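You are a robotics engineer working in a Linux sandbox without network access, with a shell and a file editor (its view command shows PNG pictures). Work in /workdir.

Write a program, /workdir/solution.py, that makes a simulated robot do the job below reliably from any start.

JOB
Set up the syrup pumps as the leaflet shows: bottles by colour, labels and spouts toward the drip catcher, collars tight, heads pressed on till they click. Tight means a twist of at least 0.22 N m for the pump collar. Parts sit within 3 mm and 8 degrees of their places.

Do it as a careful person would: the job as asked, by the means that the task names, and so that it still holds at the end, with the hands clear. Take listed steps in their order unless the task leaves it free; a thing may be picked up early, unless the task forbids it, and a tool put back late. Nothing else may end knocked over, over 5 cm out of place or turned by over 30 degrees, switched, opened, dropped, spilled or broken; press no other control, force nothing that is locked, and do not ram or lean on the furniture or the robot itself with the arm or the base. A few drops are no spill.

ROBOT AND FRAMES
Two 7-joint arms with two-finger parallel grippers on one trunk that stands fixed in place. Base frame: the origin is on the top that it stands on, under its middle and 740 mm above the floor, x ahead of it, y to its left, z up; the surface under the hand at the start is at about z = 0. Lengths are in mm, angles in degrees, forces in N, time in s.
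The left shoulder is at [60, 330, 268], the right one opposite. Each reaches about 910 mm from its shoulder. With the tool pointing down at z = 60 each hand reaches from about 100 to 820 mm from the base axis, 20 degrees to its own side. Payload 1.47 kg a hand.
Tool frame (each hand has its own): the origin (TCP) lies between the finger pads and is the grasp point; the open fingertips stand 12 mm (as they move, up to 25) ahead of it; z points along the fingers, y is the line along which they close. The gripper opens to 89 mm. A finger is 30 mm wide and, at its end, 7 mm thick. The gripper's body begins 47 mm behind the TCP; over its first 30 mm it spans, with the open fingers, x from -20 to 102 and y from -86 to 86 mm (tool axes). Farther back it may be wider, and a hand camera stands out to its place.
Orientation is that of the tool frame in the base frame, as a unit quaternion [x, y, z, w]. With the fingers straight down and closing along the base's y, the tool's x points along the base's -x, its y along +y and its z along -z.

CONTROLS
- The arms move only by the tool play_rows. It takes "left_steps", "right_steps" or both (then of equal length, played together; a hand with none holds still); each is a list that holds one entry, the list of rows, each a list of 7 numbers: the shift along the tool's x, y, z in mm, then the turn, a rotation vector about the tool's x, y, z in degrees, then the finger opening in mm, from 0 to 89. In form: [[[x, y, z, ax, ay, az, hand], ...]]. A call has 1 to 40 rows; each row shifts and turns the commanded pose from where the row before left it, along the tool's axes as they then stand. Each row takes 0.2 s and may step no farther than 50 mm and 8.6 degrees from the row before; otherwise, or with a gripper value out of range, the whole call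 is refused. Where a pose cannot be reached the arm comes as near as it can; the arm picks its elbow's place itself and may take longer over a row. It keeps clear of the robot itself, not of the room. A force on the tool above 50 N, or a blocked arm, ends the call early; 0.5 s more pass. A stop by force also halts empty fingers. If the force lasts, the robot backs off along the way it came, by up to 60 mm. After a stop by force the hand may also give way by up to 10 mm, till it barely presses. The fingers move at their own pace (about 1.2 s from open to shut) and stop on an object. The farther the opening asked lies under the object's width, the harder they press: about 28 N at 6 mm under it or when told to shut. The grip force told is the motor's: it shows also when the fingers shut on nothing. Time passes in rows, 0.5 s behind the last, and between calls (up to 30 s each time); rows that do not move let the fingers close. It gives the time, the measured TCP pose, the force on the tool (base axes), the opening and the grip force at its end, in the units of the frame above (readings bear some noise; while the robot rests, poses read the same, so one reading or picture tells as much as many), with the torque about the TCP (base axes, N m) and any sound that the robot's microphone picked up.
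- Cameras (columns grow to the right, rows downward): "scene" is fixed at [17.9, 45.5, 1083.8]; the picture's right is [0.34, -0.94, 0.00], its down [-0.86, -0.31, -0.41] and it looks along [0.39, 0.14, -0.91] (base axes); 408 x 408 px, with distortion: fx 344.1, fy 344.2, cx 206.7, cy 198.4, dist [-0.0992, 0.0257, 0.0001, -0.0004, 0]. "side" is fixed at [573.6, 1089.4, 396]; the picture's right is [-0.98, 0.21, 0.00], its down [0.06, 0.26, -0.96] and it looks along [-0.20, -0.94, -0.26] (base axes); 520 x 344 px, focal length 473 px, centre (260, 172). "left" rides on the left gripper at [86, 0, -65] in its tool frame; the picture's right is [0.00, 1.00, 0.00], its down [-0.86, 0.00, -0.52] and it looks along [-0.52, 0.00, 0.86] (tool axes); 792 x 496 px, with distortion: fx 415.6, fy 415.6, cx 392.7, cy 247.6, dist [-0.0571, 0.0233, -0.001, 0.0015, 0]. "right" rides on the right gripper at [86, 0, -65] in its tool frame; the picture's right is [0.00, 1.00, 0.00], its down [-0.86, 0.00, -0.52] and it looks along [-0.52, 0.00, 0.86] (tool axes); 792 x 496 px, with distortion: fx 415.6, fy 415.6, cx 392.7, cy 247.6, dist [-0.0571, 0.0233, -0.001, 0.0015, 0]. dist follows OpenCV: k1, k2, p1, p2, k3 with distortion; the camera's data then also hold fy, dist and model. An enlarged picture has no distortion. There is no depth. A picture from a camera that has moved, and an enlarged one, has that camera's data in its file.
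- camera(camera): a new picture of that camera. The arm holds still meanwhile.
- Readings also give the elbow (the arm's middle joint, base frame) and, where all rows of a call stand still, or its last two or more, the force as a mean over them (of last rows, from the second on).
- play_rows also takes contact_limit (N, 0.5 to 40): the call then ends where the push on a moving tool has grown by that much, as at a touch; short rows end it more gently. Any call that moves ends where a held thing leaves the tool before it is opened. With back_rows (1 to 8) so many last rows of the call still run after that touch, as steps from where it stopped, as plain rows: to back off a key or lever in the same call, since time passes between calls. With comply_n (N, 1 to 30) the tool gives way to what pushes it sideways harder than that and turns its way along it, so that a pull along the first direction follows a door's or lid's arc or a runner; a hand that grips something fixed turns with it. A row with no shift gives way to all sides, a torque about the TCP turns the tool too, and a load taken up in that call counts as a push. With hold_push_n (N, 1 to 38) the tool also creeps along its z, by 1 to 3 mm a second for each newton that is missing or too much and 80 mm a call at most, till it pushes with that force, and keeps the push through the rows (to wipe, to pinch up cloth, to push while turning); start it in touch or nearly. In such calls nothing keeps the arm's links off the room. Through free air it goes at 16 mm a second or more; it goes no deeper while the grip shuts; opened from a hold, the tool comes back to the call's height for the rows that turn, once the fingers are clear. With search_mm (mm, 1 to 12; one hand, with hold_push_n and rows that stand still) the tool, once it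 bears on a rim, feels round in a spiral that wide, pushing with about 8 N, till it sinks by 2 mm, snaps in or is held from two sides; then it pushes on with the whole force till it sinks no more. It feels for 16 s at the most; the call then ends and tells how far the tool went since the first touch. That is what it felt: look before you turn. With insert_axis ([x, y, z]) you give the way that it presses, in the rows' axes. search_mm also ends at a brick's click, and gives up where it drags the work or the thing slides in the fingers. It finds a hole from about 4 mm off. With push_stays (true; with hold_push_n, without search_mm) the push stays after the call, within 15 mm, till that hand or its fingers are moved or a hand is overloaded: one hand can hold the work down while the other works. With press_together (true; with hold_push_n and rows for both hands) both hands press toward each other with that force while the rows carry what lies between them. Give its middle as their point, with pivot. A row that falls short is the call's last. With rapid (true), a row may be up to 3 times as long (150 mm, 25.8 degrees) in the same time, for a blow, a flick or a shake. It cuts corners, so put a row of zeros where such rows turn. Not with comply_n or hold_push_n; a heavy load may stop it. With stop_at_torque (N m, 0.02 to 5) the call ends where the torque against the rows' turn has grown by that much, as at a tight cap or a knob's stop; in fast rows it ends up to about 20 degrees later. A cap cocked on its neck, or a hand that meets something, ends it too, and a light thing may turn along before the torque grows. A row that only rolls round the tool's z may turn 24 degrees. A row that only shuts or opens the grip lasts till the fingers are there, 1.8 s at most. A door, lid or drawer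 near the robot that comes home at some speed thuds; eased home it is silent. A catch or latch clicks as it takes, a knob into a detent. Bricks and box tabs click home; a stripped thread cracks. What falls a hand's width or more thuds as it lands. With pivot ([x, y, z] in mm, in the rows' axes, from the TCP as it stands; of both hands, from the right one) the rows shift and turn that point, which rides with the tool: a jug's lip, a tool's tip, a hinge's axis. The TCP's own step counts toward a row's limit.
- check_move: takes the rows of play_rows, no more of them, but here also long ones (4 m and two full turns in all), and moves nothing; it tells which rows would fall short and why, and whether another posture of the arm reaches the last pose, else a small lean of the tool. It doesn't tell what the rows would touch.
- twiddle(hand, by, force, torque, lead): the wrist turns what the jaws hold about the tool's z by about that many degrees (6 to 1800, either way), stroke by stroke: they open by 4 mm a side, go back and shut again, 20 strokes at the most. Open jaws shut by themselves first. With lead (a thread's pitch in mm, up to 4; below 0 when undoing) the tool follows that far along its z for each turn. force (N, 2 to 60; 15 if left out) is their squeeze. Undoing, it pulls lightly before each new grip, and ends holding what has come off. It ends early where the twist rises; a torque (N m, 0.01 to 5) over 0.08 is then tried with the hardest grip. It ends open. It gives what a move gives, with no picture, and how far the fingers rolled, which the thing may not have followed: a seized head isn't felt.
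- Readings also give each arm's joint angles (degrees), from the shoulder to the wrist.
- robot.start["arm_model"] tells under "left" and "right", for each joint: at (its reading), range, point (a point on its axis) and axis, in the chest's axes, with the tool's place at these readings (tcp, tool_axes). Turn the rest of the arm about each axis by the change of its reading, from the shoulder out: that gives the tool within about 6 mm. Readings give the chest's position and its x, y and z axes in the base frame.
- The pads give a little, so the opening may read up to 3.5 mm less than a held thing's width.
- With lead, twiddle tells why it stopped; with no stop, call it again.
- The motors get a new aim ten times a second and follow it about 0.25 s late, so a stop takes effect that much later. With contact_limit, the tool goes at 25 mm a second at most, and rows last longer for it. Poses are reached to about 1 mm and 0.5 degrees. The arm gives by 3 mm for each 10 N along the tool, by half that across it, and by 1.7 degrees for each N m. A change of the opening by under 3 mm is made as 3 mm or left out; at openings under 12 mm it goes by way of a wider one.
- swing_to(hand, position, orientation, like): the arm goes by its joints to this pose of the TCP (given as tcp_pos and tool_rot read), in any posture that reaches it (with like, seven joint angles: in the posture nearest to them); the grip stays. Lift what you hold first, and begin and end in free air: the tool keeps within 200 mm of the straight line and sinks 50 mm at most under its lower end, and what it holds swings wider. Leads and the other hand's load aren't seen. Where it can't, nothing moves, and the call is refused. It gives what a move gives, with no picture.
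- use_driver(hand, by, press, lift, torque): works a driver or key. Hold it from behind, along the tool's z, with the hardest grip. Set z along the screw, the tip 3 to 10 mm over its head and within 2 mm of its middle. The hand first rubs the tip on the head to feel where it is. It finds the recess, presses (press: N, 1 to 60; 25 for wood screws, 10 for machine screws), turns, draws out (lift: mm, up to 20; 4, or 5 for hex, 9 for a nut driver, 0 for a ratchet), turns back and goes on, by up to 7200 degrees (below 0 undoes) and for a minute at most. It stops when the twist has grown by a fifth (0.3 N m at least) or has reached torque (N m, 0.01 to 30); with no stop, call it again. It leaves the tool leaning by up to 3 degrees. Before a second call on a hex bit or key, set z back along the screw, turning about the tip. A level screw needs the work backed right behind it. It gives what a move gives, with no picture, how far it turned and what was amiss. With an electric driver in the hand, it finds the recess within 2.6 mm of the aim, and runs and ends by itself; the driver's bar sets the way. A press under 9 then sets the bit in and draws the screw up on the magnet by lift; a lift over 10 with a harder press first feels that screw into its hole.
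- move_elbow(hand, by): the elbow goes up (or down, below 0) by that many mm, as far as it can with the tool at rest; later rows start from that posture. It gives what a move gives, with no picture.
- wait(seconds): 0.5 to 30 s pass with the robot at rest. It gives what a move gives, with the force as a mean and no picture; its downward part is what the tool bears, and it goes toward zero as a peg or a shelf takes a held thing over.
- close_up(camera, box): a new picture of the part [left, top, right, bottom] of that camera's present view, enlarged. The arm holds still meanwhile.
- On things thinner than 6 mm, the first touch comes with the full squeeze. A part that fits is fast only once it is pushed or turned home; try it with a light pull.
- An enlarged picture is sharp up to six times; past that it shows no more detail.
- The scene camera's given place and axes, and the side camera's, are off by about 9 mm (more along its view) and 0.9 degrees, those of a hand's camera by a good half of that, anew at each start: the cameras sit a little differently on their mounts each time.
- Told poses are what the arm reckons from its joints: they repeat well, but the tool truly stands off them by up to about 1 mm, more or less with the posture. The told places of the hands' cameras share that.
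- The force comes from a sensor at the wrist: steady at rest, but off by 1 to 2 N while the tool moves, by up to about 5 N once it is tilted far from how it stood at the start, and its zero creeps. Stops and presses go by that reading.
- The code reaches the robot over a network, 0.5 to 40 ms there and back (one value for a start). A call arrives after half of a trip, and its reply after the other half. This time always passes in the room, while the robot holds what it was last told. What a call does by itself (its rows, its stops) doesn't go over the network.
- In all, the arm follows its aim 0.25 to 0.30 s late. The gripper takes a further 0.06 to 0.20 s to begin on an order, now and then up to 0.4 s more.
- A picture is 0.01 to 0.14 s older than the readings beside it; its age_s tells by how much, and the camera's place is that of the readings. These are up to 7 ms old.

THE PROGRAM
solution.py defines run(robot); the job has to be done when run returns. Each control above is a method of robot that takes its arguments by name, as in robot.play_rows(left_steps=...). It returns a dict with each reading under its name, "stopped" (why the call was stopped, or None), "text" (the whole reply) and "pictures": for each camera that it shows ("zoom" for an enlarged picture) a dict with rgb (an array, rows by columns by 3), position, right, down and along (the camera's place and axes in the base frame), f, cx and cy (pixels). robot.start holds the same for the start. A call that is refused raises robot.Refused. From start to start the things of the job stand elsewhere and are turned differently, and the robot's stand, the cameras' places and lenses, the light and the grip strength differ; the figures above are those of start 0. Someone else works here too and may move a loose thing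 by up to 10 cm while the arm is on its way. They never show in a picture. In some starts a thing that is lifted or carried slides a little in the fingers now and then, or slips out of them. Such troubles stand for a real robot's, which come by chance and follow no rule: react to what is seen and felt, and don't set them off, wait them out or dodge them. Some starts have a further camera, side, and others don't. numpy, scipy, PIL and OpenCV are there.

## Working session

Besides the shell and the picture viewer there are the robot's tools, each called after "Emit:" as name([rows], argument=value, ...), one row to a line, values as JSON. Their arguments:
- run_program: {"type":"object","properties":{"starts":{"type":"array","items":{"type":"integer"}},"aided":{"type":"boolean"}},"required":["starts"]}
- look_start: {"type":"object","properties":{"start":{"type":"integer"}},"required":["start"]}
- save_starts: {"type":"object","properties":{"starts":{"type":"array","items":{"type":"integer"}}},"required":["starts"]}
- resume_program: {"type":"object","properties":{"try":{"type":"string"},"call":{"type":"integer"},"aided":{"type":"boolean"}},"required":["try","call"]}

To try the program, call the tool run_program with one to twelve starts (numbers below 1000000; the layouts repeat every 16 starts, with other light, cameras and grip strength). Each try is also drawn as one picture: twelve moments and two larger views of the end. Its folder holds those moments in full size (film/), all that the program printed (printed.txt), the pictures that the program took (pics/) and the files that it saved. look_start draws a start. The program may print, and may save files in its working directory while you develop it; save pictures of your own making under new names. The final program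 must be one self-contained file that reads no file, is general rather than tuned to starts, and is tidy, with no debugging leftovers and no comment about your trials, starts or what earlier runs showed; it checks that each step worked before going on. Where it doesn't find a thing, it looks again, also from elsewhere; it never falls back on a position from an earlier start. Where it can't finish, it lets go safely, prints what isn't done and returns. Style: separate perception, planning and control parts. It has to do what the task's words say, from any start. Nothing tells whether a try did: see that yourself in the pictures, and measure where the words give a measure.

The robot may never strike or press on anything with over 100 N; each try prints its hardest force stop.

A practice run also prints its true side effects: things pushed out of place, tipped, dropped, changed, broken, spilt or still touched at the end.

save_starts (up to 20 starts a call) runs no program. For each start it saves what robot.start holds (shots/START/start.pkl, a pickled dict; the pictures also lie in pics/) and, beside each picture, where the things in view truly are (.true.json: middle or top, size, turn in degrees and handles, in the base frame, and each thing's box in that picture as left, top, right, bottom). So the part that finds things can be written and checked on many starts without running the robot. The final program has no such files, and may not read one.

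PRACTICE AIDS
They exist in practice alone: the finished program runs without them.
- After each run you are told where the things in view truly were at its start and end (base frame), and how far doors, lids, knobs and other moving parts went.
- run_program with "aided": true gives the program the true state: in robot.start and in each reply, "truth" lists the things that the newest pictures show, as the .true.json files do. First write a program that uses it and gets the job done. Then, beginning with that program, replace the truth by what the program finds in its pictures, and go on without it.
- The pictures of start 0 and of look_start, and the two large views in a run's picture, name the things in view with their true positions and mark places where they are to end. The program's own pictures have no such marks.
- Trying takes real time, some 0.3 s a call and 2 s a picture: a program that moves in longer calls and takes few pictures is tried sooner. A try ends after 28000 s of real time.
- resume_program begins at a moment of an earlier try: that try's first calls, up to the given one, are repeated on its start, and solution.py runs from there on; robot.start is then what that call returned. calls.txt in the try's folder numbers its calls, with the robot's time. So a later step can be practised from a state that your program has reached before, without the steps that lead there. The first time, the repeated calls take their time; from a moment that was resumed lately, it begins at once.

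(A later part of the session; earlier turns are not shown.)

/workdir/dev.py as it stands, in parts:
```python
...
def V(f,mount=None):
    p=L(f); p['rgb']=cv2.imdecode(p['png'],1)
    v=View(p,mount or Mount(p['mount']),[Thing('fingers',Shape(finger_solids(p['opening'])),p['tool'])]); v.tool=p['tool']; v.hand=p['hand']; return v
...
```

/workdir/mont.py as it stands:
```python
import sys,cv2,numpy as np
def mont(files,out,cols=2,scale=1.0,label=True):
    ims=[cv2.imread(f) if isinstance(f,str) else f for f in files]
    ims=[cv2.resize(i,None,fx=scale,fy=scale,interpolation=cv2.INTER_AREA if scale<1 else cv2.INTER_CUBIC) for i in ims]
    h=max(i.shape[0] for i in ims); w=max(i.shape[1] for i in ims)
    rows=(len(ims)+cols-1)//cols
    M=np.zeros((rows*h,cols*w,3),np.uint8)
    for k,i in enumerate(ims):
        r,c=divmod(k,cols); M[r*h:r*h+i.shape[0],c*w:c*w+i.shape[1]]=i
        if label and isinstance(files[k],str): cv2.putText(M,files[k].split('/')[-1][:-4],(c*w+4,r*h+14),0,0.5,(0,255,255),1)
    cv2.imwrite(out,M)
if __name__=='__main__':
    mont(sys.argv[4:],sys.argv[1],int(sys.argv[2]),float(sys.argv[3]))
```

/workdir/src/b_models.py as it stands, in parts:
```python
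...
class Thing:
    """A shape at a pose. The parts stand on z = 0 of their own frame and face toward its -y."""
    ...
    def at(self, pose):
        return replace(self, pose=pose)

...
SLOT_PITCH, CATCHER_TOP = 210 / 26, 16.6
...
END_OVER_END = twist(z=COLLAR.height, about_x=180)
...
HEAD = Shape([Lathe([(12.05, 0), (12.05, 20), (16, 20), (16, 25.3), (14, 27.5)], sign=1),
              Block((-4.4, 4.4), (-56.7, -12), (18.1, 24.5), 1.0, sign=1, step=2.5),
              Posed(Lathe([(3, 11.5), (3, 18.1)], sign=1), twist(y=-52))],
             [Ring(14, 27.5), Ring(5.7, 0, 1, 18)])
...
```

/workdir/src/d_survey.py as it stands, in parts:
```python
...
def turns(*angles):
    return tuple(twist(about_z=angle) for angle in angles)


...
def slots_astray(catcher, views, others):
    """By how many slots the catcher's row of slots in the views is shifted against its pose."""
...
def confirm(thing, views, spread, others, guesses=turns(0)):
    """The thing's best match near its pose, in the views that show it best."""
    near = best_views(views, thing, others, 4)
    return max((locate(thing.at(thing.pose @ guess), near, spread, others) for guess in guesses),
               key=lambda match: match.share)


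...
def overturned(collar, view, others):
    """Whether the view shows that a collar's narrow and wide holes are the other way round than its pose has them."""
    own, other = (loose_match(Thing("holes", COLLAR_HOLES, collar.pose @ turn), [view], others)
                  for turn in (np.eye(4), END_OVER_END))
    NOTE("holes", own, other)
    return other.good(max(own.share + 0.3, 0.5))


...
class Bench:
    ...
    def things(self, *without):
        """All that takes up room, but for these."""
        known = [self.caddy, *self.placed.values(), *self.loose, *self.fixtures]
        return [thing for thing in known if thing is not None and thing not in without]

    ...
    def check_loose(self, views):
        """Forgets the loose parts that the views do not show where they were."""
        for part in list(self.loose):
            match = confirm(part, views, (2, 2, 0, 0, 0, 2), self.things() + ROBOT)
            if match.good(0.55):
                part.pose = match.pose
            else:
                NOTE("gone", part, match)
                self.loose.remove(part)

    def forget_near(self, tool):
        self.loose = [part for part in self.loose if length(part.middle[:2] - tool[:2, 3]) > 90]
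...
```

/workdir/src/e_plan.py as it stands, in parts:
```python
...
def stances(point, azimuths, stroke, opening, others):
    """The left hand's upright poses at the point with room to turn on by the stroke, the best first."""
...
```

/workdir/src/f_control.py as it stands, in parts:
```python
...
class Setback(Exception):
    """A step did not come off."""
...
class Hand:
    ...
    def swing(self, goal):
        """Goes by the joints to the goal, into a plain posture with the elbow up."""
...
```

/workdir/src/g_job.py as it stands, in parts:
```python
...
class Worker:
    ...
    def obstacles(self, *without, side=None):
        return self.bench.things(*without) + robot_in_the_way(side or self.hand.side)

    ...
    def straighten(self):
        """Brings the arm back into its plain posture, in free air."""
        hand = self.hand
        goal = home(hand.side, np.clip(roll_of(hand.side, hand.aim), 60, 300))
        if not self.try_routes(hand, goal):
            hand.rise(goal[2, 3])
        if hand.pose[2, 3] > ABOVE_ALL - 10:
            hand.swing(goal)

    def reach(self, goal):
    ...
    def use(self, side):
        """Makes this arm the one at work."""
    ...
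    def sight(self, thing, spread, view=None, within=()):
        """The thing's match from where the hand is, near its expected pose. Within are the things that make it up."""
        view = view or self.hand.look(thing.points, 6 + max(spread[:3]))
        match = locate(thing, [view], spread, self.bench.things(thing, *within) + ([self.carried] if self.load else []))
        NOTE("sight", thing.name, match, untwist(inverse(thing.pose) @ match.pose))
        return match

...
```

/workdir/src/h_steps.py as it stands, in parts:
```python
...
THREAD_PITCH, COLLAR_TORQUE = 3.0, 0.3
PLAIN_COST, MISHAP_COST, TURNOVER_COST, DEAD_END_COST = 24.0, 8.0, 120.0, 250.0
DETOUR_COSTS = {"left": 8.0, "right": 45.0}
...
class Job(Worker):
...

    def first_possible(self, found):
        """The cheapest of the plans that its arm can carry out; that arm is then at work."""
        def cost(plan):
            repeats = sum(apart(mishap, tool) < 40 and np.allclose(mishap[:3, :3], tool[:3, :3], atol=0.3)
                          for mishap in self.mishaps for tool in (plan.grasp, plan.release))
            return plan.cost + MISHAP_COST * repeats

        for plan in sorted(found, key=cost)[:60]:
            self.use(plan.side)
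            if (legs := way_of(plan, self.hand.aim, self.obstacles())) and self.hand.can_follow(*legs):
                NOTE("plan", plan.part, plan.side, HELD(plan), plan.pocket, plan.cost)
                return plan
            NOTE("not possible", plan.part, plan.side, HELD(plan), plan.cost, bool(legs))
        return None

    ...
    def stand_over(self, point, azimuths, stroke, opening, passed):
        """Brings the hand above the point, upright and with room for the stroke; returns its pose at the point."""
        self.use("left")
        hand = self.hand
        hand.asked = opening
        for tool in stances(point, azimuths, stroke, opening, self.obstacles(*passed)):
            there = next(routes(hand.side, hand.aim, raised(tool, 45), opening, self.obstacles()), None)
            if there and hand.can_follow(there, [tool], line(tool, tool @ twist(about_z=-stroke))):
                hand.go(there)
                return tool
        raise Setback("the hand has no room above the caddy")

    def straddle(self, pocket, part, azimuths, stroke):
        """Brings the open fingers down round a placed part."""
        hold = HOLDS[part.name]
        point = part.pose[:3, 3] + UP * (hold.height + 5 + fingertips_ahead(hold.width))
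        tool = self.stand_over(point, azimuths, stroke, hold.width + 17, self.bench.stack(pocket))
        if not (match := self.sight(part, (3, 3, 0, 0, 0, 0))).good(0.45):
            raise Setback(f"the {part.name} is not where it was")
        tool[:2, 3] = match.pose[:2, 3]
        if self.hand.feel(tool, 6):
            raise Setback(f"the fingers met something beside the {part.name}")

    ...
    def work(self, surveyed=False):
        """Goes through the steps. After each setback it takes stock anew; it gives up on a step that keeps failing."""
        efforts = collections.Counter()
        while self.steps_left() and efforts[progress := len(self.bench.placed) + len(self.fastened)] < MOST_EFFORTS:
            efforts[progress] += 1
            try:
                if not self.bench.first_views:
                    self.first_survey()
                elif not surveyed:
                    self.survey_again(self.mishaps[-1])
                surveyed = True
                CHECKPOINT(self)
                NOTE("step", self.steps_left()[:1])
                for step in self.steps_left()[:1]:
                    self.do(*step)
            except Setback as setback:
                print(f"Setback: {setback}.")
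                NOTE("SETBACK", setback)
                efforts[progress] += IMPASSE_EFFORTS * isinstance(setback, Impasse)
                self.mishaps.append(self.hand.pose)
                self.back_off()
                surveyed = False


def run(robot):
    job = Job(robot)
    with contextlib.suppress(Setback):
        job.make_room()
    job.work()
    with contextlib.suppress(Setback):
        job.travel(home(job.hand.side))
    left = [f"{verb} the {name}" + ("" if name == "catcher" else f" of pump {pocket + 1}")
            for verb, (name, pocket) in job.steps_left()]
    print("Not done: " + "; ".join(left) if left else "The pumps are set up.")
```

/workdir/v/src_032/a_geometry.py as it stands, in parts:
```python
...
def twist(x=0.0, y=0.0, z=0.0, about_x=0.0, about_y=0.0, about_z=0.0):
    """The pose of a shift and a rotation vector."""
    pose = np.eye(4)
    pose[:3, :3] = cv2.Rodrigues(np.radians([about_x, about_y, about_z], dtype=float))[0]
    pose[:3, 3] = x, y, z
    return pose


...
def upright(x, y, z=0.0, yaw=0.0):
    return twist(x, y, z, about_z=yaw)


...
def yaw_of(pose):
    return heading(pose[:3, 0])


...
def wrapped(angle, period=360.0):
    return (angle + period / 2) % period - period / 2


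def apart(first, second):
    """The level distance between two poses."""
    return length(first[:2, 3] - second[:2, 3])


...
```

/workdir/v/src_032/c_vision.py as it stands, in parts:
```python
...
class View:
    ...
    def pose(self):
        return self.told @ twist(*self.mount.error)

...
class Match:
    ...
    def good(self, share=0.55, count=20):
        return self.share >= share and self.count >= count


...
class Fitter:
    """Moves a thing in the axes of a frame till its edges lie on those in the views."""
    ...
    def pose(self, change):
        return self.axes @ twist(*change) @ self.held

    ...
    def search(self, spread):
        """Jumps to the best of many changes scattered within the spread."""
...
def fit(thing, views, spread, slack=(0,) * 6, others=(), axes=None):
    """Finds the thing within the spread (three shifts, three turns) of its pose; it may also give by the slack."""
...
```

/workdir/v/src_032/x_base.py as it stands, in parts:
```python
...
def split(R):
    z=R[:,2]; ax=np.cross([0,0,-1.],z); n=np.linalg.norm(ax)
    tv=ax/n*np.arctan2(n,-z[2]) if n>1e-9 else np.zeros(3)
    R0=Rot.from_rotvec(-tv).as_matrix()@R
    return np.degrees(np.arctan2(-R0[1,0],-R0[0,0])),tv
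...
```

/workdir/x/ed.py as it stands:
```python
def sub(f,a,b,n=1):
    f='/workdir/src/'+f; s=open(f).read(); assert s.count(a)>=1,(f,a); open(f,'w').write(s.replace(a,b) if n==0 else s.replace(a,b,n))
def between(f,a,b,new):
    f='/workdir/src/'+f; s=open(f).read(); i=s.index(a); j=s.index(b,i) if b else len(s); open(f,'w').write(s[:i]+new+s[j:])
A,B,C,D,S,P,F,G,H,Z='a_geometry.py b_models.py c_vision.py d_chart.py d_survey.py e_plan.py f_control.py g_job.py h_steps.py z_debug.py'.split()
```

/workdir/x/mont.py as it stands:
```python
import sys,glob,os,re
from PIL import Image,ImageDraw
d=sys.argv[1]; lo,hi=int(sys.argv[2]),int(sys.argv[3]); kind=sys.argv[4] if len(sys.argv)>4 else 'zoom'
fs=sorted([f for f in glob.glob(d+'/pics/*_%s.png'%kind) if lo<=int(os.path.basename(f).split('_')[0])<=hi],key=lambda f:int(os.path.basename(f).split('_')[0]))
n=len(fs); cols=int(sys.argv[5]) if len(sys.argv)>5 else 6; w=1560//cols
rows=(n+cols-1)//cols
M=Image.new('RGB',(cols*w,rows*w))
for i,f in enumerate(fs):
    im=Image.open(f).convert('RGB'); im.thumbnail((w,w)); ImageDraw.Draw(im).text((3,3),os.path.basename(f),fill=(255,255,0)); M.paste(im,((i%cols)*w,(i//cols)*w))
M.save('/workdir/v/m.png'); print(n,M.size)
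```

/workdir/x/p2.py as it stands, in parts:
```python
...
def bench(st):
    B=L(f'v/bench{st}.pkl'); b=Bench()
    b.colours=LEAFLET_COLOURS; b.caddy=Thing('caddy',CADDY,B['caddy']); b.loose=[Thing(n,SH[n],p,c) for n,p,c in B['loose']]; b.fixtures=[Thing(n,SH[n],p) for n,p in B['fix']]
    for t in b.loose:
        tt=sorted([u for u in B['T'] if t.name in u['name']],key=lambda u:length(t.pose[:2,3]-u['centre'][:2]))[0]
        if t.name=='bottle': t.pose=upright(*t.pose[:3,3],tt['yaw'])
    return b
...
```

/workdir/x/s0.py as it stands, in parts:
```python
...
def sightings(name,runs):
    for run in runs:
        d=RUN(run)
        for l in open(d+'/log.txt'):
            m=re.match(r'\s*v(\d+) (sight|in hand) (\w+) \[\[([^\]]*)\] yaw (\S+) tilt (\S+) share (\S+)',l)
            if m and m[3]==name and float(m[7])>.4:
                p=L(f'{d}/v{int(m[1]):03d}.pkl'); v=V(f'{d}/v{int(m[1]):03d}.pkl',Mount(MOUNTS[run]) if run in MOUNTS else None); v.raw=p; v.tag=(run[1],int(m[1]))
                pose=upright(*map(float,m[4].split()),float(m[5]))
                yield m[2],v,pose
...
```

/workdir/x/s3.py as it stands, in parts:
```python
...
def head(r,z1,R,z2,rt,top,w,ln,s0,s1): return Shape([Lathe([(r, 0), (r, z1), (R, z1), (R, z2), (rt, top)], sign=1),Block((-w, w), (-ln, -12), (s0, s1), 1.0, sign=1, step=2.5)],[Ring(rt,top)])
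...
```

```bash
cd /workdir; grep -h "sight head" runs/03[34]_start*/log.txt | sed -E 's/.*\[ *([-0-9. ]*)\] yaw .* tilt ([0-9.]*) share ([0-9.]*) n ([0-9]*).*/\1 \2 \3 \4/' | awk '{k=($3>100?"stem":($4>20?"lying":"table")); s[k]=s[k]" "$5"/"$6} END {for(k in s) print k, s[k]}' | cut -c1-1400; sed -n 1,60p dev.py | cut -c1-170; cat x/cp.py | cut -c1-170
```

```text
table  0.89/148 0.89/148 0.94/140 0.94/145 0.92/122 0.89/148 0.88/139 0.93/135 0.88/147 0.94/143 0.85/137 0.89/141 0.92/145 0.02/136 0.85/136 0.86/157 0.85/137 0.90/144 0.87/144 0.88/138 0.82/148 0.89/142 0.86/148 0.84/136 0.89/145 0.90/153 0.85/134 0.84/140 0.86/139 0.87/149 0.89/136 0.89/145 0.87/145
lying  0.88/160 0.43/161 0.87/160 0.74/157 0.63/161
stem  0.92/145 0.86/148 0.83/146 0.89/150 0.86/147 0.79/149 0.66/161 0.74/140 0.90/142 0.95/150 0.88/147 0.89/148 0.85/148 0.90/149 0.86/149 0.82/147 0.86/142 0.92/148 0.88/146 0.94/140 0.87/149 0.88/147 0.95/148 0.82/148 0.84/150 0.93/143 0.88/145 0.85/150 0.88/140 0.81/148 0.79/150 0.93/149 0.85/151 0.80/148 0.80/140 0.84/151 0.84/148 0.80/140 0.74/149 0.79/148 0.87/148 0.86/147 0.77/145 0.89/149 0.90/147 0.87/145 0.79/141 0.82/148 0.83/145 0.96/145 0.91/151 0.94/147 0.83/151 0.80/151 0.85/144 0.91/151 0.84/152 0.90/146 0.80/152 0.73/153 0.83/136 0.79/135 0.73/133 0.91/137 0.81/136 0.75/133 0.82/137 0.81/137 0.76/136 0.88/141 0.84/151 0.83/150 0.86/145 0.79/152 0.80/149 0.93/149 0.82/152 0.86/149 0.89/139 0.87/146 0.83/143 0.88/147 0.79/145 0.76/143 0.88/146 0.87/144 0.85/143
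"offline helpers: loads the source parts into one namespace"
import glob,pickle,time,sys
def NOTE(*a): print(*[x.round(2) if hasattr(x,'round') else x for x in a])
for f in sorted(glob.glob('/workdir/src/[a-h]_*.py')): exec(compile(open(f).read(),f,'exec'))
from mont import mont
def L(f): return pickle.load(open(f,'rb'))
def draw(view,things,others=(),gamma=.7):
    im=(255*(view.rgb[...,::-1]/255)**gamma).astype(np.uint8).copy()
    for t in things:
        o=Outline(view,t,[x for x in others if x is not t])
        if not len(o): continue
        off,cl=o.nearest_edges(max(1.2,.5*o.scale))
        for u,c in zip(o.pixels,cl): cv2.circle(im,tuple((u*16).astype(int)),16,(0,255,255) if c>CLEAR_EDGE else (255,0,255),-1,cv2.LINE_AA,4)
    return im
def show(m): return f'{m.pose[:3,3].round(2)} yaw {yaw_of(m.pose):.2f} tilt {tilt_of(m.pose):.2f} share {m.share:.2f} n {m.count}'
def V(f,mount=None):
    p=L(f); p['rgb']=cv2.imdecode(p['png'],1)
    v=View(p,mount or Mount(p['mount']),[Thing('fingers',Shape(finger_solids(p['opening'])),p['tool'])]); v.tool=p['tool']; v.hand=p['hand']; return v
def pics(run,nums,cols=2,scale=1.,gamma=.8):
    d=RUN(run); ims=[]
    for n in nums:
        im=(255*(V(f'{d}/v{n:03d}.pkl').rgb[...,::-1]/255)**gamma).astype(np.uint8).copy(); cv2.putText(im,str(n),(5,28),0,1,(0,255,255),2); ims.append(im)
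    mont(ims,'/workdir/v/m.png',cols,scale)

def RUN(run): return glob.glob(f'/workdir/runs/{run:03d}_*')[0] if isinstance(run,int) else f'/workdir/runs/{run[0]:03d}_start{run[1]}'
def nums(run): return sorted(int(f.split('/v')[-1][:-4]) for f in glob.glob(RUN(run)+'/v*.pkl'))
np.set_printoptions(precision=1,suppress=True,linewidth=200)
def load(st,r=None):
    r=r or (19 if st in (0,2,9,13) else 20)
    run=(r,st); ns=nums(run); d=RUN(run)
    txt=[l for l in open(d+'/log.txt') if 'calibrated' in l][0]; err=np.array(txt.split('[')[1].split(']')[0].split(),float)
    m=Mount(err); return [V(f'{d}/v{n:03d}.pkl',m) for n in ns],L(d+'/truth.pkl')
"offline job from a checkpoint: job=cp(run,start,n)"
import sys; sys.path.insert(0,'/workdir'); sys.path.insert(0,'/workdir/x')
import dev
from dev import *
src=open('/workdir/src/z_debug.py').read().replace("open('log.txt', 'w', buffering=1)","sys.stdout")
exec(src,dev.__dict__)
class R: n=0; last={}
dev._ROBOT[0]=R()
def cp(run,start,n):
    fs=sorted(glob.glob(RUN((run,start))+'/state*.pkl'),key=lambda f:abs(int(f.split('state')[-1][:-4])-n))
    j=dev._rich(L(fs[0]),{})['job']; j.__dict__.pop('travel',None)
    for h in (j.hand,j.idle): h.lens['rgb']=np.zeros((496,792,3),np.uint8)
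    return j
Hand.can_follow=lambda s,*a:True
def use(j,side):
    if side!=j.hand.side: j.hand,j.idle=j.idle,j.hand; j.hand.aim=home(side)
Job.use=use
txt=dev._txt
def views_of(run,start,lo,hi,mount=None):
    out=[]
    for n in nums((run,start)):
        if lo<n<=hi: v=V(f'{RUN((run,start))}/v{n:03d}.pkl',mount); v.n=n; out.append(v)
    return out
def blockers(j,part,side='left'):
    O=[o for o in j.obstacles(side=side) if o is not part]; C=collections.Counter()
    for hold in (hold_for(part),*(() if part.standing else SHIFTING_HOLDS.get(part.name,()))):
        for held,_ in hold.grasps(part):
            tool=part.pose@held; way=[*(backed_off(part,tool,by) for by in (0,25,50,APPROACH)),drawn_out(part,hold,tool)]
            if not all(in_reach(side,p) for p in (way[0],*way[-2:])): C[hold.height,'reach']+=1; continue
            cl=gripper_at(tool,hold.width+3)
            if lowest(cl)<.5: C[hold.height,'low']+=1; continue
            if gap(cl,[part],5.)<0: C[hold.height,'self']+=1; continue
            b=tuple(o.name for o in O if clearance(way,hold.width+hold.spare,[o],enough=5.)<1)
            C[hold.height,b or 'OK']+=1
    return dict(C)
```

```bash
cd /workdir/x; python3 - <<'EOF'
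from ed import *
between(S,'def locate(thing','def confirm(','''def spout_turned(head, views, others):
    """The head at that turn about its own axis at which the views show its spout best."""
    matches = [fit(head.at(head.pose @ spin), views, (0, 0, 0, 0, 0, 8), (1, 1, 1, 0, 0, 0), others)
               for spin in turns(*range(0, 360, 15))]
    return head.at(max(matches, key=lambda match: (match.share - 0.4) * match.count).pose)


def locate(thing, views, spread, others):
    """The thing's match near its pose; the spread counts along level axes."""
    def fitted(guess, within):
        return fit(guess, views, within, others=others, axes=guess.pose if guess.standing else twist(*guess.middle))

    others = [other for other in others if other is not thing]
    match = fitted(thing, spread)
    if thing.name == "catcher" and (astray := slots_astray(thing.at(match.pose), views, others)):
        return fitted(thing.at(match.pose @ twist(x=astray * SLOT_PITCH)), np.minimum(spread, 1))
    if thing.name == "head" and 0.2 < match.share < 0.7:
        turned = fitted(spout_turned(thing.at(match.pose), views, others), spread)
        return turned if turned.good(max(match.share + 0.12, 0.6), 0.7 * match.count) else match
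    return match


''')
EOF
cat > q18.py <<'EOF'
from cp import *
import re
rng=np.random.default_rng(0); dev.NOTE=lambda *a:None
for run in (33,34):
  for f in sorted(glob.glob(f'/workdir/runs/{run:03d}_start*/log.txt')):
    L_=[l for l in open(f) if 'sight head' in l]
    for l in L_[::4]+[l for l in L_ if 'tilt 0.0' not in l]:
        m=re.search(r'v(\d+) sight head \[\[(.*?)\] yaw (\S+) tilt (\S+) share (\S+)',l)
        if float(m[4])>5 or float(m[5])<.4: continue
        v=V(f.replace('log.txt',f'v{int(m[1]):03d}.pkl')); pose=upright(*np.array(m[2].split(),float),float(m[3]))
        out=[]
        for by in (rng.uniform(15,50)*rng.choice([-1,1]),rng.uniform(50,310)):
            t=time.time(); g=pose@twist(*rng.normal(0,.7,2),0,0,0,by)
            a=fit(Thing('head',HEAD,g),[v],(3,3,0,0,0,0)); r=locate(Thing('head',HEAD,g),[v],(3,3,0,0,0,0),[])
            out.append(f'by {by:4.0f} plain {a.share:.2f} -> {r.share:.2f} err {wrapped(yaw_of(r.pose)-yaw_of(pose)):6.1f} {apart(r.pose,pose):.1f} {time.time()-t:.1f}s')
        print(f[-16:-8],m[1],f'z {pose[2,3]:.0f}',m[5],' | '.join(out))
EOF
OMP_NUM_THREADS=1 python3 q18.py
```

```text
Traceback (most recent call last):
  File "/workdir/x/q18.py", line 1, in <module>
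    from cp import *
  File "/workdir/x/cp.py", line 3, in <module>
    import dev
  File "/workdir/dev.py", line 5, in <module>
    from mont import mont
  File "/workdir/x/mont.py", line 3, in <module>
    d=sys.argv[1]; lo,hi=int(sys.argv[2]),int(sys.argv[3]); kind=sys.argv[4] if len(sys.argv)>4 else 'zoom'
      ~~~~~~~~^^^
IndexError: list index out of range
```

```bash
cd /workdir/x; mv mont.py zm.py; rm -rf __pycache__/mont*; OMP_NUM_THREADS=1 python3 q18.py
```

```text
_start66 436 z 0 0.89 by   37 plain 0.63 -> 0.93 err    0.1 0.5 4.3s | by   61 plain 0.63 -> 0.93 err    0.1 0.5 4.4s
_start67 471 z 0 0.94 by  -41 plain 0.70 -> 0.94 err    0.0 0.3 4.3s | by  191 plain 0.89 -> 0.89 err -168.7 0.0 0.3s
_start67 504 z 0 0.94 by   16 plain 0.72 -> 0.72 err   16.2 0.0 0.3s | by   96 plain 0.66 -> 0.94 err   -0.0 0.0 4.3s
_start67 538 z 0 0.92 by   16 plain 0.66 -> 0.91 err    0.0 0.0 3.8s | by   82 plain 0.60 -> 0.90 err   -0.0 0.0 3.8s
_start67 646 z 176 0.74 by   50 plain 0.73 -> 0.73 err   49.9 0.0 0.3s | by  228 plain 0.68 -> 0.91 err    9.3 0.0 4.4s
_start67 664 z 177 0.89 by   40 plain 0.68 -> 0.89 err   -0.0 0.0 4.4s | by  187 plain 0.75 -> 0.75 err -173.4 0.0 0.3s
_start72 512 z 0 0.89 by   28 plain 0.64 -> 0.89 err    0.0 0.3 4.2s | by  134 plain 0.81 -> 0.81 err  133.7 0.0 0.3s
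_start72 553 z 0 0.88 by   23 plain 0.61 -> 0.89 err    0.0 0.3 4.0s | by  212 plain 0.61 -> 0.89 err    0.0 0.3 3.9s
_start72 591 z 0 0.93 by  -46 plain 0.60 -> 0.93 err   -0.0 0.2 3.8s | by  137 plain 0.64 -> 0.93 err   -0.0 0.2 3.8s
_start73 377 z -0 0.88 by  -17 plain 0.69 -> 0.88 err   -0.0 0.1 4.1s | by  155 plain 0.82 -> 0.82 err  155.2 0.0 0.3s
_start73 408 z -0 0.94 by   39 plain 0.67 -> 0.93 err   -0.0 0.1 4.1s | by  295 plain 0.67 -> 0.93 err   -0.0 0.1 4.1s
_start73 444 z -0 0.85 by  -30 plain 0.55 -> 0.85 err   -0.0 0.1 4.0s | by  298 plain 0.57 -> 0.85 err   -0.0 0.1 3.9s
_start74 368 z 0 0.89 by  -42 plain 0.64 -> 0.87 err   -0.0 0.3 4.1s | by  188 plain 0.84 -> 0.84 err -172.4 0.0 0.3s
_start74 492 z 171 0.80 by  -48 plain 0.58 -> 0.79 err   -0.0 0.0 4.1s | by   80 plain 0.69 -> 0.69 err   79.9 0.0 4.2s
_start74 576 z 178 0.84 by  -45 plain 0.68 -> 0.85 err    0.0 0.0 4.2s | by  299 plain 0.72 -> 0.72 err  -61.1 0.0 0.3s
_start74 628 z 178 0.80 by   32 plain 0.50 -> 0.79 err   -0.0 0.0 4.0s | by  110 plain 0.57 -> 0.79 err   -0.0 0.0 4.5s
_start75 451 z 0 0.90 by  -30 plain 0.66 -> 0.89 err   -0.0 0.2 4.5s | by   61 plain 0.67 -> 0.89 err   -0.0 0.2 4.4s
_start75 484 z 0 0.87 by   16 plain 0.67 -> 0.88 err   -0.0 0.1 4.4s | by  247 plain 0.73 -> 0.73 err -112.9 0.0 0.3s
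_start75 515 z 0 0.88 by   17 plain 0.68 -> 0.88 err   -0.0 0.2 4.4s | by  162 plain 0.67 -> 0.88 err   -0.0 0.2 4.4s
_start76 527 z 0 0.82 by  -46 plain 0.61 -> 0.82 err    0.0 0.0 4.3s | by  109 plain 0.70 -> 0.70 err  108.7 0.0 0.3s
_start76 553 z 176 0.83 by  -35 plain 0.61 -> 0.82 err    0.0 0.0 4.6s | by  157 plain 0.75 -> 0.75 err  157.4 0.0 0.3s
_start76 592 z 176 0.91 by  -34 plain 0.68 -> 0.91 err   -0.0 0.0 4.4s | by  204 plain 0.79 -> 0.79 err -155.6 0.0 0.3s
_start76 627 z 176 0.80 by   17 plain 0.55 -> 0.80 err    0.0 0.0 4.3s | by  158 plain 0.72 -> 0.72 err  158.0 0.0 0.3s
_start77 393 z 0 0.84 by   38 plain 0.58 -> 0.84 err    0.0 0.0 4.2s | by  121 plain 0.56 -> 0.84 err    0.0 0.0 4.2s
_start77 431 z 0 0.89 by  -17 plain 0.67 -> 0.88 err    0.0 0.2 4.7s | by  162 plain 0.82 -> 0.82 err  161.7 0.0 0.3s
_start77 462 z 0 0.90 by  -24 plain 0.59 -> 0.89 err    0.0 0.2 4.6s | by  274 plain 0.61 -> 0.88 err    0.0 0.2 4.5s
_start77 508 z 170 0.76 by  -26 plain 0.56 -> 0.76 err   -0.0 0.0 4.1s | by  279 plain 0.60 -> 0.76 err   -0.0 0.0 4.1s
_start78 430 z 0 0.84 by  -41 plain 0.62 -> 0.85 err   -0.0 0.4 4.4s | by  274 plain 0.53 -> 0.86 err   -0.0 0.4 4.3s
_start78 467 z 0 0.86 by   21 plain 0.65 -> 0.86 err    0.0 0.3 4.0s | by  287 plain 0.57 -> 0.86 err    0.0 0.3 4.2s
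_start78 501 z -0 0.87 by  -33 plain 0.57 -> 0.87 err   -0.0 0.1 4.2s | by   73 plain 0.54 -> 0.87 err   -0.0 0.1 4.2s
_start79 555 z 0 0.89 by   49 plain 0.59 -> 0.89 err    0.0 0.2 4.3s | by  133 plain 0.73 -> 0.73 err  133.1 0.0 0.3s
_start79 591 z 0 0.89 by   36 plain 0.64 -> 0.90 err    0.0 0.1 4.4s | by  300 plain 0.66 -> 0.90 err    0.0 0.1 4.6s
_start79 632 z 0 0.87 by  -40 plain 0.65 -> 0.88 err    0.0 0.2 4.5s | by  153 plain 0.83 -> 0.83 err  152.7 0.0 0.3s
```

```bash
cd /workdir/x; python3 - <<'EOF'
from ed import *
between(S,'def spout_turned(head','def confirm(','''def locate(thing, views, spread, others):
    """The thing's match near its pose; the spread counts along level axes."""
    match = fit(thing, views, spread, others=others, axes=thing.pose if thing.standing else twist(*thing.middle))
    if thing.name == "catcher" and (astray := slots_astray(thing.at(match.pose), views, others)):
        return fit(thing.at(match.pose @ twist(x=astray * SLOT_PITCH)), views, np.minimum(spread, 1), others=others)
    return match


def with_spout(match, views, others):
    """A head's match, or a clearly better one with the head turned about its own axis."""
    def merit(found):
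        return (found.share - 0.4) * found.count

    tries = []
    for spin in turns(*range(0, 360, 15)):
        fitter = Fitter(Thing("head", HEAD, match.pose @ spin), views, others)
        fitter.search(np.array([0, 0, 0, 0, 0, 8.0]))
        tries.append(fitter.match())
    turned = fit(Thing("head", HEAD, max(tries, key=merit).pose), views, (1, 1, 0, 0, 0, 2), others=others)
    return turned if turned.good(0.6) and merit(turned) > merit(match) + 10 else match


''')
EOF
sed -i "s/r=locate(Thing('head',HEAD,g),\[v\],(3,3,0,0,0,0),\[\])/r=with_spout(a,[v],[])/; s/for by in (rng.uniform(15,50)/for by in (0,rng.uniform(10,50)/" q18.py; OMP_NUM_THREADS=1 python3 q18.py | sed 's/plain//g; s/  */ /g'
```

```text
_start66 436 z 0 0.89 by 0 0.89 -> 0.89 err -0.0 0.0 1.4s | by 35 0.63 -> 0.89 err -0.0 0.0 1.3s | by 61 0.63 -> 0.89 err 0.0 0.0 1.1s
_start67 471 z 0 0.94 by 0 0.94 -> 0.94 err -0.0 0.0 1.1s | by -47 0.69 -> 0.94 err -0.0 0.0 1.1s | by 262 0.67 -> 0.94 err -0.0 0.0 1.1s
_start67 504 z 0 0.94 by 0 0.94 -> 0.94 err 0.0 0.0 1.1s | by -32 0.68 -> 0.94 err 0.0 0.0 1.2s | by 160 0.74 -> 0.94 err 0.0 0.0 1.2s
_start67 538 z 0 0.92 by 0 0.90 -> 0.90 err 0.0 0.0 1.0s | by -50 0.57 -> 0.92 err 0.0 0.0 1.0s | by 305 0.60 -> 0.91 err -0.0 0.0 1.0s
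_start67 646 z 176 0.74 by 0 0.74 -> 0.91 err 9.3 0.0 1.1s | by -31 0.74 -> 0.91 err 9.3 0.0 1.2s | by 176 0.77 -> 0.91 err 9.3 0.0 1.2s
_start67 664 z 177 0.89 by 0 0.89 -> 0.89 err 0.0 0.0 1.3s | by -24 0.63 -> 0.89 err 0.0 0.0 1.3s | by 152 0.61 -> 0.89 err 0.0 0.0 1.3s
_start72 512 z 0 0.89 by 0 0.89 -> 0.89 err 0.0 0.0 1.2s | by 20 0.65 -> 0.89 err 0.0 0.0 1.2s | by 65 0.64 -> 0.89 err 0.0 0.0 1.1s
_start72 553 z 0 0.88 by 0 0.88 -> 0.88 err 0.0 0.0 1.1s | by 26 0.59 -> 0.88 err 0.0 0.0 1.1s | by 102 0.64 -> 0.88 err 0.0 0.0 1.2s
_start72 591 z 0 0.93 by 0 0.93 -> 0.93 err -0.0 0.0 1.1s | by 25 0.61 -> 0.93 err -0.0 0.0 1.1s | by 214 0.72 -> 0.93 err -0.0 0.0 1.2s
_start73 377 z -0 0.88 by 0 0.88 -> 0.88 err -0.0 0.0 1.3s | by -28 0.67 -> 0.88 err -0.0 0.0 1.3s | by 247 0.64 -> 0.88 err -0.0 0.0 1.4s
_start73 408 z -0 0.94 by 0 0.94 -> 0.94 err 0.0 0.0 1.3s | by -47 0.68 -> 0.94 err -0.0 0.0 1.3s | by 240 0.67 -> 0.94 err -0.0 0.0 1.3s
_start73 444 z -0 0.85 by 0 0.85 -> 0.85 err 0.0 0.0 1.3s | by -16 0.62 -> 0.85 err 0.0 0.0 1.2s | by 303 0.55 -> 0.85 err 0.0 0.0 1.3s
_start74 368 z 0 0.89 by 0 0.89 -> 0.89 err -0.0 0.0 1.3s | by -21 0.67 -> 0.89 err -0.0 0.0 1.3s | by 165 0.79 -> 0.89 err -0.0 0.0 1.2s
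_start74 492 z 171 0.80 by 0 0.80 -> 0.80 err -0.0 0.0 1.3s | by 11 0.61 -> 0.79 err -0.0 0.0 1.3s | by 247 0.64 -> 0.79 err -0.0 0.0 1.4s
_start74 576 z 178 0.84 by 0 0.84 -> 0.84 err 0.0 0.0 1.3s | by 27 0.60 -> 0.84 err 0.0 0.0 1.3s | by 196 0.76 -> 0.84 err 0.0 0.0 1.3s
_start74 628 z 178 0.80 by 0 0.80 -> 0.80 err -0.0 0.0 1.2s | by 32 0.52 -> 0.79 err -0.0 0.0 1.2s | by 261 0.52 -> 0.79 err -0.0 0.0 1.2s
_start75 451 z 0 0.90 by 0 0.90 -> 0.90 err 0.0 0.0 1.3s | by -25 0.66 -> 0.90 err 0.0 0.0 1.3s | by 204 0.85 -> 0.90 err 0.0 0.0 1.3s
_start75 484 z 0 0.87 by 0 0.87 -> 0.87 err 0.0 0.0 1.3s | by 27 0.67 -> 0.87 err 0.0 0.0 1.3s | by 266 0.67 -> 0.87 err 0.0 0.0 1.3s
_start75 515 z 0 0.88 by 0 0.88 -> 0.88 err 0.0 0.0 1.2s | by 48 0.66 -> 0.88 err 0.0 0.0 1.2s | by 275 0.62 -> 0.88 err 0.0 0.0 1.2s
_start76 527 z 0 0.82 by 0 0.82 -> 0.82 err -0.0 0.0 1.4s | by -22 0.62 -> 0.82 err -0.0 0.0 1.3s | by 120 0.72 -> 0.82 err 0.0 0.0 1.3s
_start76 553 z 176 0.83 by 0 0.83 -> 0.83 err 0.0 0.0 1.3s | by -17 0.61 -> 0.83 err 0.0 0.0 1.3s | by 261 0.69 -> 0.83 err 0.0 0.0 1.3s
_start76 592 z 176 0.91 by 0 0.91 -> 0.91 err 0.0 0.0 1.2s | by 16 0.65 -> 0.91 err 0.0 0.0 1.2s | by 224 0.77 -> 0.91 err 0.0 0.0 1.2s
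_start76 627 z 176 0.80 by 0 0.80 -> 0.80 err -0.0 0.0 1.2s | by 18 0.56 -> 0.80 err -0.0 0.0 1.1s | by 186 0.68 -> 0.80 err -0.0 0.0 1.0s
_start77 393 z 0 0.84 by 0 0.84 -> 0.84 err 0.0 0.0 1.0s | by 34 0.62 -> 0.84 err 0.0 0.0 1.3s | by 133 0.56 -> 0.84 err 0.0 0.0 1.2s
_start77 431 z 0 0.89 by 0 0.89 -> 0.89 err 0.0 0.0 1.3s | by 13 0.72 -> 0.89 err 0.0 0.0 1.3s | by 243 0.63 -> 0.89 err 0.0 0.0 1.3s
_start77 462 z 0 0.90 by 0 0.90 -> 0.90 err -0.0 0.0 1.3s | by -45 0.59 -> 0.89 err -0.0 0.0 1.4s | by 173 0.66 -> 0.89 err 0.0 0.0 1.2s
_start77 508 z 170 0.76 by 0 0.76 -> 0.76 err -0.0 0.0 1.2s | by 45 0.63 -> 0.76 err -0.0 0.0 1.3s | by 179 0.62 -> 0.76 err -0.0 0.0 1.2s
_start78 430 z 0 0.84 by 0 0.84 -> 0.84 err 0.0 0.0 1.3s | by 42 0.54 -> 0.84 err -0.0 0.0 1.3s | by 74 0.56 -> 0.84 err -0.0 0.0 1.3s
_start78 467 z 0 0.86 by 0 0.86 -> 0.86 err 0.0 0.0 1.2s | by -49 0.55 -> 0.86 err 0.0 0.0 1.2s | by 175 0.65 -> 0.86 err 0.0 0.0 1.2s
_start78 501 z -0 0.87 by 0 0.87 -> 0.87 err -0.0 0.0 1.3s | by 25 0.57 -> 0.87 err 0.0 0.0 1.2s | by 135 0.62 -> 0.87 err -0.0 0.0 1.3s
_start79 555 z 0 0.89 by 0 0.88 -> 0.88 err 0.0 0.0 1.2s | by -38 0.66 -> 0.88 err -0.0 0.0 1.2s | by 258 0.56 -> 0.88 err 0.0 0.0 1.2s
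_start79 591 z 0 0.89 by 0 0.89 -> 0.89 err 0.0 0.0 1.3s | by 15 0.66 -> 0.89 err 0.0 0.0 1.3s | by 156 0.86 -> 0.89 err -0.0 0.0 1.3s
_start79 632 z 0 0.87 by 0 0.87 -> 0.87 err 0.0 0.0 1.3s | by -49 0.65 -> 0.87 err 0.0 0.0 1.3s | by 160 0.83 -> 0.87 err 0.0 0.0 1.3s
```

```bash
cd /workdir/x; python3 - <<'EOF'
from ed import *
sub(G,'''        match = locate(thing, [view], spread, self.bench.things(thing, *within) + ([self.carried] if self.load else []))
''','''        others = self.bench.things(thing, *within) + ([self.carried] if self.load else [])
        match = locate(thing, [view], spread, others)
        if thing.name == "head":
            match = with_spout(match, [view], others)
''')
sub(G,'''        part.pose = match.pose
        if part.name == "collar" and overturned(part, view, self.bench.things(part)):
            part.pose = part.pose @ END_OVER_END
            return False
        return True
''','''        planned, part.pose = part.pose, match.pose
        if part.name == "collar" and overturned(part, view, self.bench.things(part)):
            part.pose = part.pose @ END_OVER_END
        return angle_between(planned, part.pose) < 12
''')
sub(G,'''            hand.swing(goal)
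''','''            with contextlib.suppress(Setback):
                hand.swing(goal)
''')
sub(H,'PLAIN_COST, MISHAP_COST, TURNOVER_COST, DEAD_END_COST = 24.0, 8.0,','PLAIN_COST, MISHAP_COST, TURNOVER_COST, DEAD_END_COST = 24.0, 15.0,')
between(H,'    def first_possible','            self.use(plan.side)','''    def mishaps_at(self, *tools):
        """How often something has gone wrong with the tool at about these poses."""
        return sum(apart(mishap, tool) < 40 and angle_between(mishap, tool) < 20
                   for mishap in self.mishaps for tool in tools)

    def first_possible(self, found):
        """The cheapest of the plans that its arm can carry out; that arm is then at work."""
        def cost(plan):
            return plan.cost + MISHAP_COST * self.mishaps_at(plan.grasp, plan.release)

        for plan in sorted(found, key=cost)[:60]:
''')
sub(H,'for tool in stances(point, azimuths, stroke, opening, self.obstacles(*passed)):','for tool in sorted(stances(point, azimuths, stroke, opening, self.obstacles(*passed)), key=self.mishaps_at):')
sub(H,'''        tool[:2, 3] = match.pose[:2, 3]
''','''        if angle_between(part.pose, match.pose) > 12:
            part.pose = upright(*part.pose[:3, 3], yaw_of(match.pose))
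            raise Setback(f"the {part.name} has turned")
        tool[:2, 3] = match.pose[:2, 3]
''')
sub(H,'''            efforts[progress] += 1
''','''            efforts[progress] += 1
            self.plan = None
''')
sub(H,'''                self.mishaps.append(self.hand.pose)
''','''                self.mishaps += [self.plan.grasp, self.hand.pose] if self.plan else [self.hand.pose]
''')
EOF
cat ../src/a_geometry.py | sed -n 25,92p; sed -n '/def find_station/,$p' ../src/d_survey.py
```

```text
UP = np.array([0.0, 0.0, 1.0])
inverse = np.linalg.inv
length = np.linalg.norm


def unit(vectors):
    vectors = np.asarray(vectors, float)
    return vectors / np.maximum(length(vectors, axis=-1, keepdims=True), 1e-9)


def twist(x=0.0, y=0.0, z=0.0, about_x=0.0, about_y=0.0, about_z=0.0):
    """The pose of a shift and a rotation vector."""
    pose = np.eye(4)
    pose[:3, :3] = cv2.Rodrigues(np.radians([about_x, about_y, about_z], dtype=float))[0]
    pose[:3, 3] = x, y, z
    return pose


def untwist(pose):
    """The shift and the rotation vector of a pose."""
    return np.r_[pose[:3, 3], Rotation.from_matrix(pose[:3, :3]).as_rotvec(degrees=True)]


def upright(x, y, z=0.0, yaw=0.0):
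    return twist(x, y, z, about_z=yaw)


def raised(pose, by):
    return twist(z=by) @ pose


def mapped(pose, points):
    return np.asarray(points, float) @ pose[:3, :3].T + pose[:3, 3]


def heading(vector):
    return np.degrees(np.arctan2(vector[1], vector[0]))


def direction(yaw):
    return np.array([np.cos(np.radians(yaw)), np.sin(np.radians(yaw)), 0.0])


def yaw_of(pose):
    return heading(pose[:3, 0])


def tilt_of(pose):
    return np.degrees(np.arccos(np.clip(pose[2, 2], -1.0, 1.0)))


def wrapped(angle, period=360.0):
    return (angle + period / 2) % period - period / 2


def apart(first, second):
    """The level distance between two poses."""
    return length(first[:2, 3] - second[:2, 3])


def lattice(*axes):
    """All combinations of the values on the axes, one to a row."""
    return np.stack(np.meshgrid(*axes, indexing="ij"), -1).reshape(-1, len(axes)).astype(float)


def spaced(low, high, step):
    return np.linspace(low, high, int(np.ceil(abs(high - low) / step)) + 1)

    def find_station(self, views):
        """Finds the caddy anew, with whatever is in it. Tells whether it did."""
        station = joined("station", [self.caddy, *self.placed.values()])
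        best = confirm(station, views, (5, 5, 0, 0, 0, 2), ROBOT)
        if not best.good(0.55):
            guesses = SOUGHT["caddy"].candidates(views, 0.0, 4)
            guesses += [catcher.pose @ twist(about_z=turn) @ twist(y=-TRAY_Y, z=-TRAY_FLOOR) for turn in (0, 180)
                        for catcher in find("catcher", 1, views, ROBOT, TRAY_FLOOR)]
            best = max([best, *(confirm(station.at(pose), views, (6, 6, 0, 0, 0, 3), ROBOT) for pose in guesses)],
                       key=lambda match: match.share)
        NOTE("station", best)
        if best.good(0.45):
            self.move_station(best.pose)
        return best.good(0.45)

    def find_fixtures(self, views):
        """Finds what is not to be moved, and the bodies in the rack."""
        if not any(thing.name == "wall" for thing in self.fixtures):
            self.fixtures = find("leaflet", 1, views, [self.caddy, *ROBOT])
            self.fixtures += [Thing("wall", WALL, leaflet.pose) for leaflet in self.fixtures]
            self.fixtures += find("jar", 1, views, self.things() + ROBOT)
        self.loose = [part for part in self.loose if not (part.name == "body" and part.standing)]
        racks = [thing for thing in self.fixtures if thing.name == "rack"]
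        self.fixtures = [thing for thing in self.fixtures if thing not in racks]
        others = self.things() + ROBOT
        if not any(confirm(rack, views, (2, 2, 0, 0, 0, 1), others).good(0.5) for rack in racks):
            racks = find("rack", 2, views, others) or racks
        if hung := {rack: bodies_in(rack, views, others) for rack in racks}:
            self.fixtures.append(max(hung, key=lambda rack: len(hung[rack])))
            self.loose += hung[self.fixtures[-1]][:self.lacking("body")]

    def add(self, part):
        self.loose.append(replace(part, label_turns=FACES) if part.name == "bottle" else part)

    def find_standing(self, views):
        """Finds the missing parts that stand on the table, the large ones first."""
        for name in ("bottle", "catcher", "head", "collar", "spring"):
            for part in find(name, self.lacking(name), views, self.things() + ROBOT) if self.lacking(name) else ():
                self.add(part)

    def check_loose(self, views):
        """Forgets the loose parts that the views do not show where they were."""
        for part in list(self.loose):
            match = confirm(part, views, (2, 2, 0, 0, 0, 2), self.things() + ROBOT)
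            if match.good(0.55):
                part.pose = match.pose
            else:
                NOTE("gone", part, match)
                self.loose.remove(part)

    def forget_near(self, tool):
        self.loose = [part for part in self.loose if length(part.middle[:2] - tool[:2, 3]) > 90]

    def doubt(self, parts):
        self.loose, self.doubted = [part for part in self.loose if part not in parts], parts

    def remember(self, views):
        self.first_views, self.first_things = views, [replace(thing) for thing in self.things()]

    def novelties(self, views):
        """Where something shows that was not there at first and is not known: each by its feet and its clearness."""
        def changed(things, others):
            return [thing for thing in things
                    if not any(thing.name == other.name and length(thing.points - other.points, axis=1).max() < 4
                               for other in others)]

        now = self.things()
        patches = new_patches(views, self.first_views, changed(now, self.first_things) + ROBOT,
                              changed(self.first_things, now))
        return [(feet_around(np.c_[piece, np.zeros(len(piece))]), clearness)
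                for clearness, points in patches[:5] for piece in pieces(points)]

    def explains(self, feet):
        """Whether a known part lies at the place."""
        return any(part.distance(feet.mean(0)[None])[0] < 20 for part in self.loose)

    def hiding_places(self, near):
        """The feet of the places in the caddy where the part that is due may have come to rest, the near ones first."""
        name = next(name for name in PARTS if self.open_pockets(name))
        seats = [mapped(self.place_of(name, pocket), lattice(*[spaced(-6, 6, 2)] * 2, spaced(0, 28, 2)))
                 for pocket in self.open_pockets(name)]
        tops = [mapped(self.caddy.pose, lattice(x + spaced(-48, 48, 2.5), spaced(-80, 80, 2.5), [0]))
                for x in POCKETS_X]
        return [feet for group in (seats, tops) if self.lacking(name)
                for feet in sorted(group, key=lambda feet: length(feet.mean(0)[:2] - near[:2, 3]))]

    def free_point(self, foot):
        """A point in free air, as near above the foot as may be."""
        points = foot + lattice(spaced(-30, 30, 6), spaced(-30, 30, 6), spaced(15, 75, 6))
        room = np.min([thing.distance(points) for thing in self.things()], axis=0)
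        return points[np.argmin(length(points - foot, axis=1) + 10 * np.maximum(15 - room, 0))]

    def examine(self, feet, sure, views):
        """Adds the missing parts that the views show over the feet."""
        while views and self.missing():
            matches = {name: recognise(name, feet, views, self.things() + ROBOT) for name in self.missing()}
            NOTE("examined", feet.mean(0), sure, len(views), list(matches.items()))
            name = max(matches, key=lambda name: matches[name].share - TELLING[name])
            part = Thing(name, PARTS[name], matches[name].pose)
            if not matches[name].good(TELLING[name] - LENIENCE * sure) or overlaps(part, self.loose + self.doubted):
                return
            self.add(part)
            sure = False

    def name_bottles(self, views):
        bottles = [part for part in self.loose if part.name == "bottle"]
        colours = set(HUES) - {part.colour for part in self.placed.values()}
        for bottle, colour in zip(bottles, name_hues([hue_of_bottle(bottle, views) for bottle in bottles], colours)):
            bottle.colour = colour
        NOTE("stock", self.loose, self.fixtures)
```

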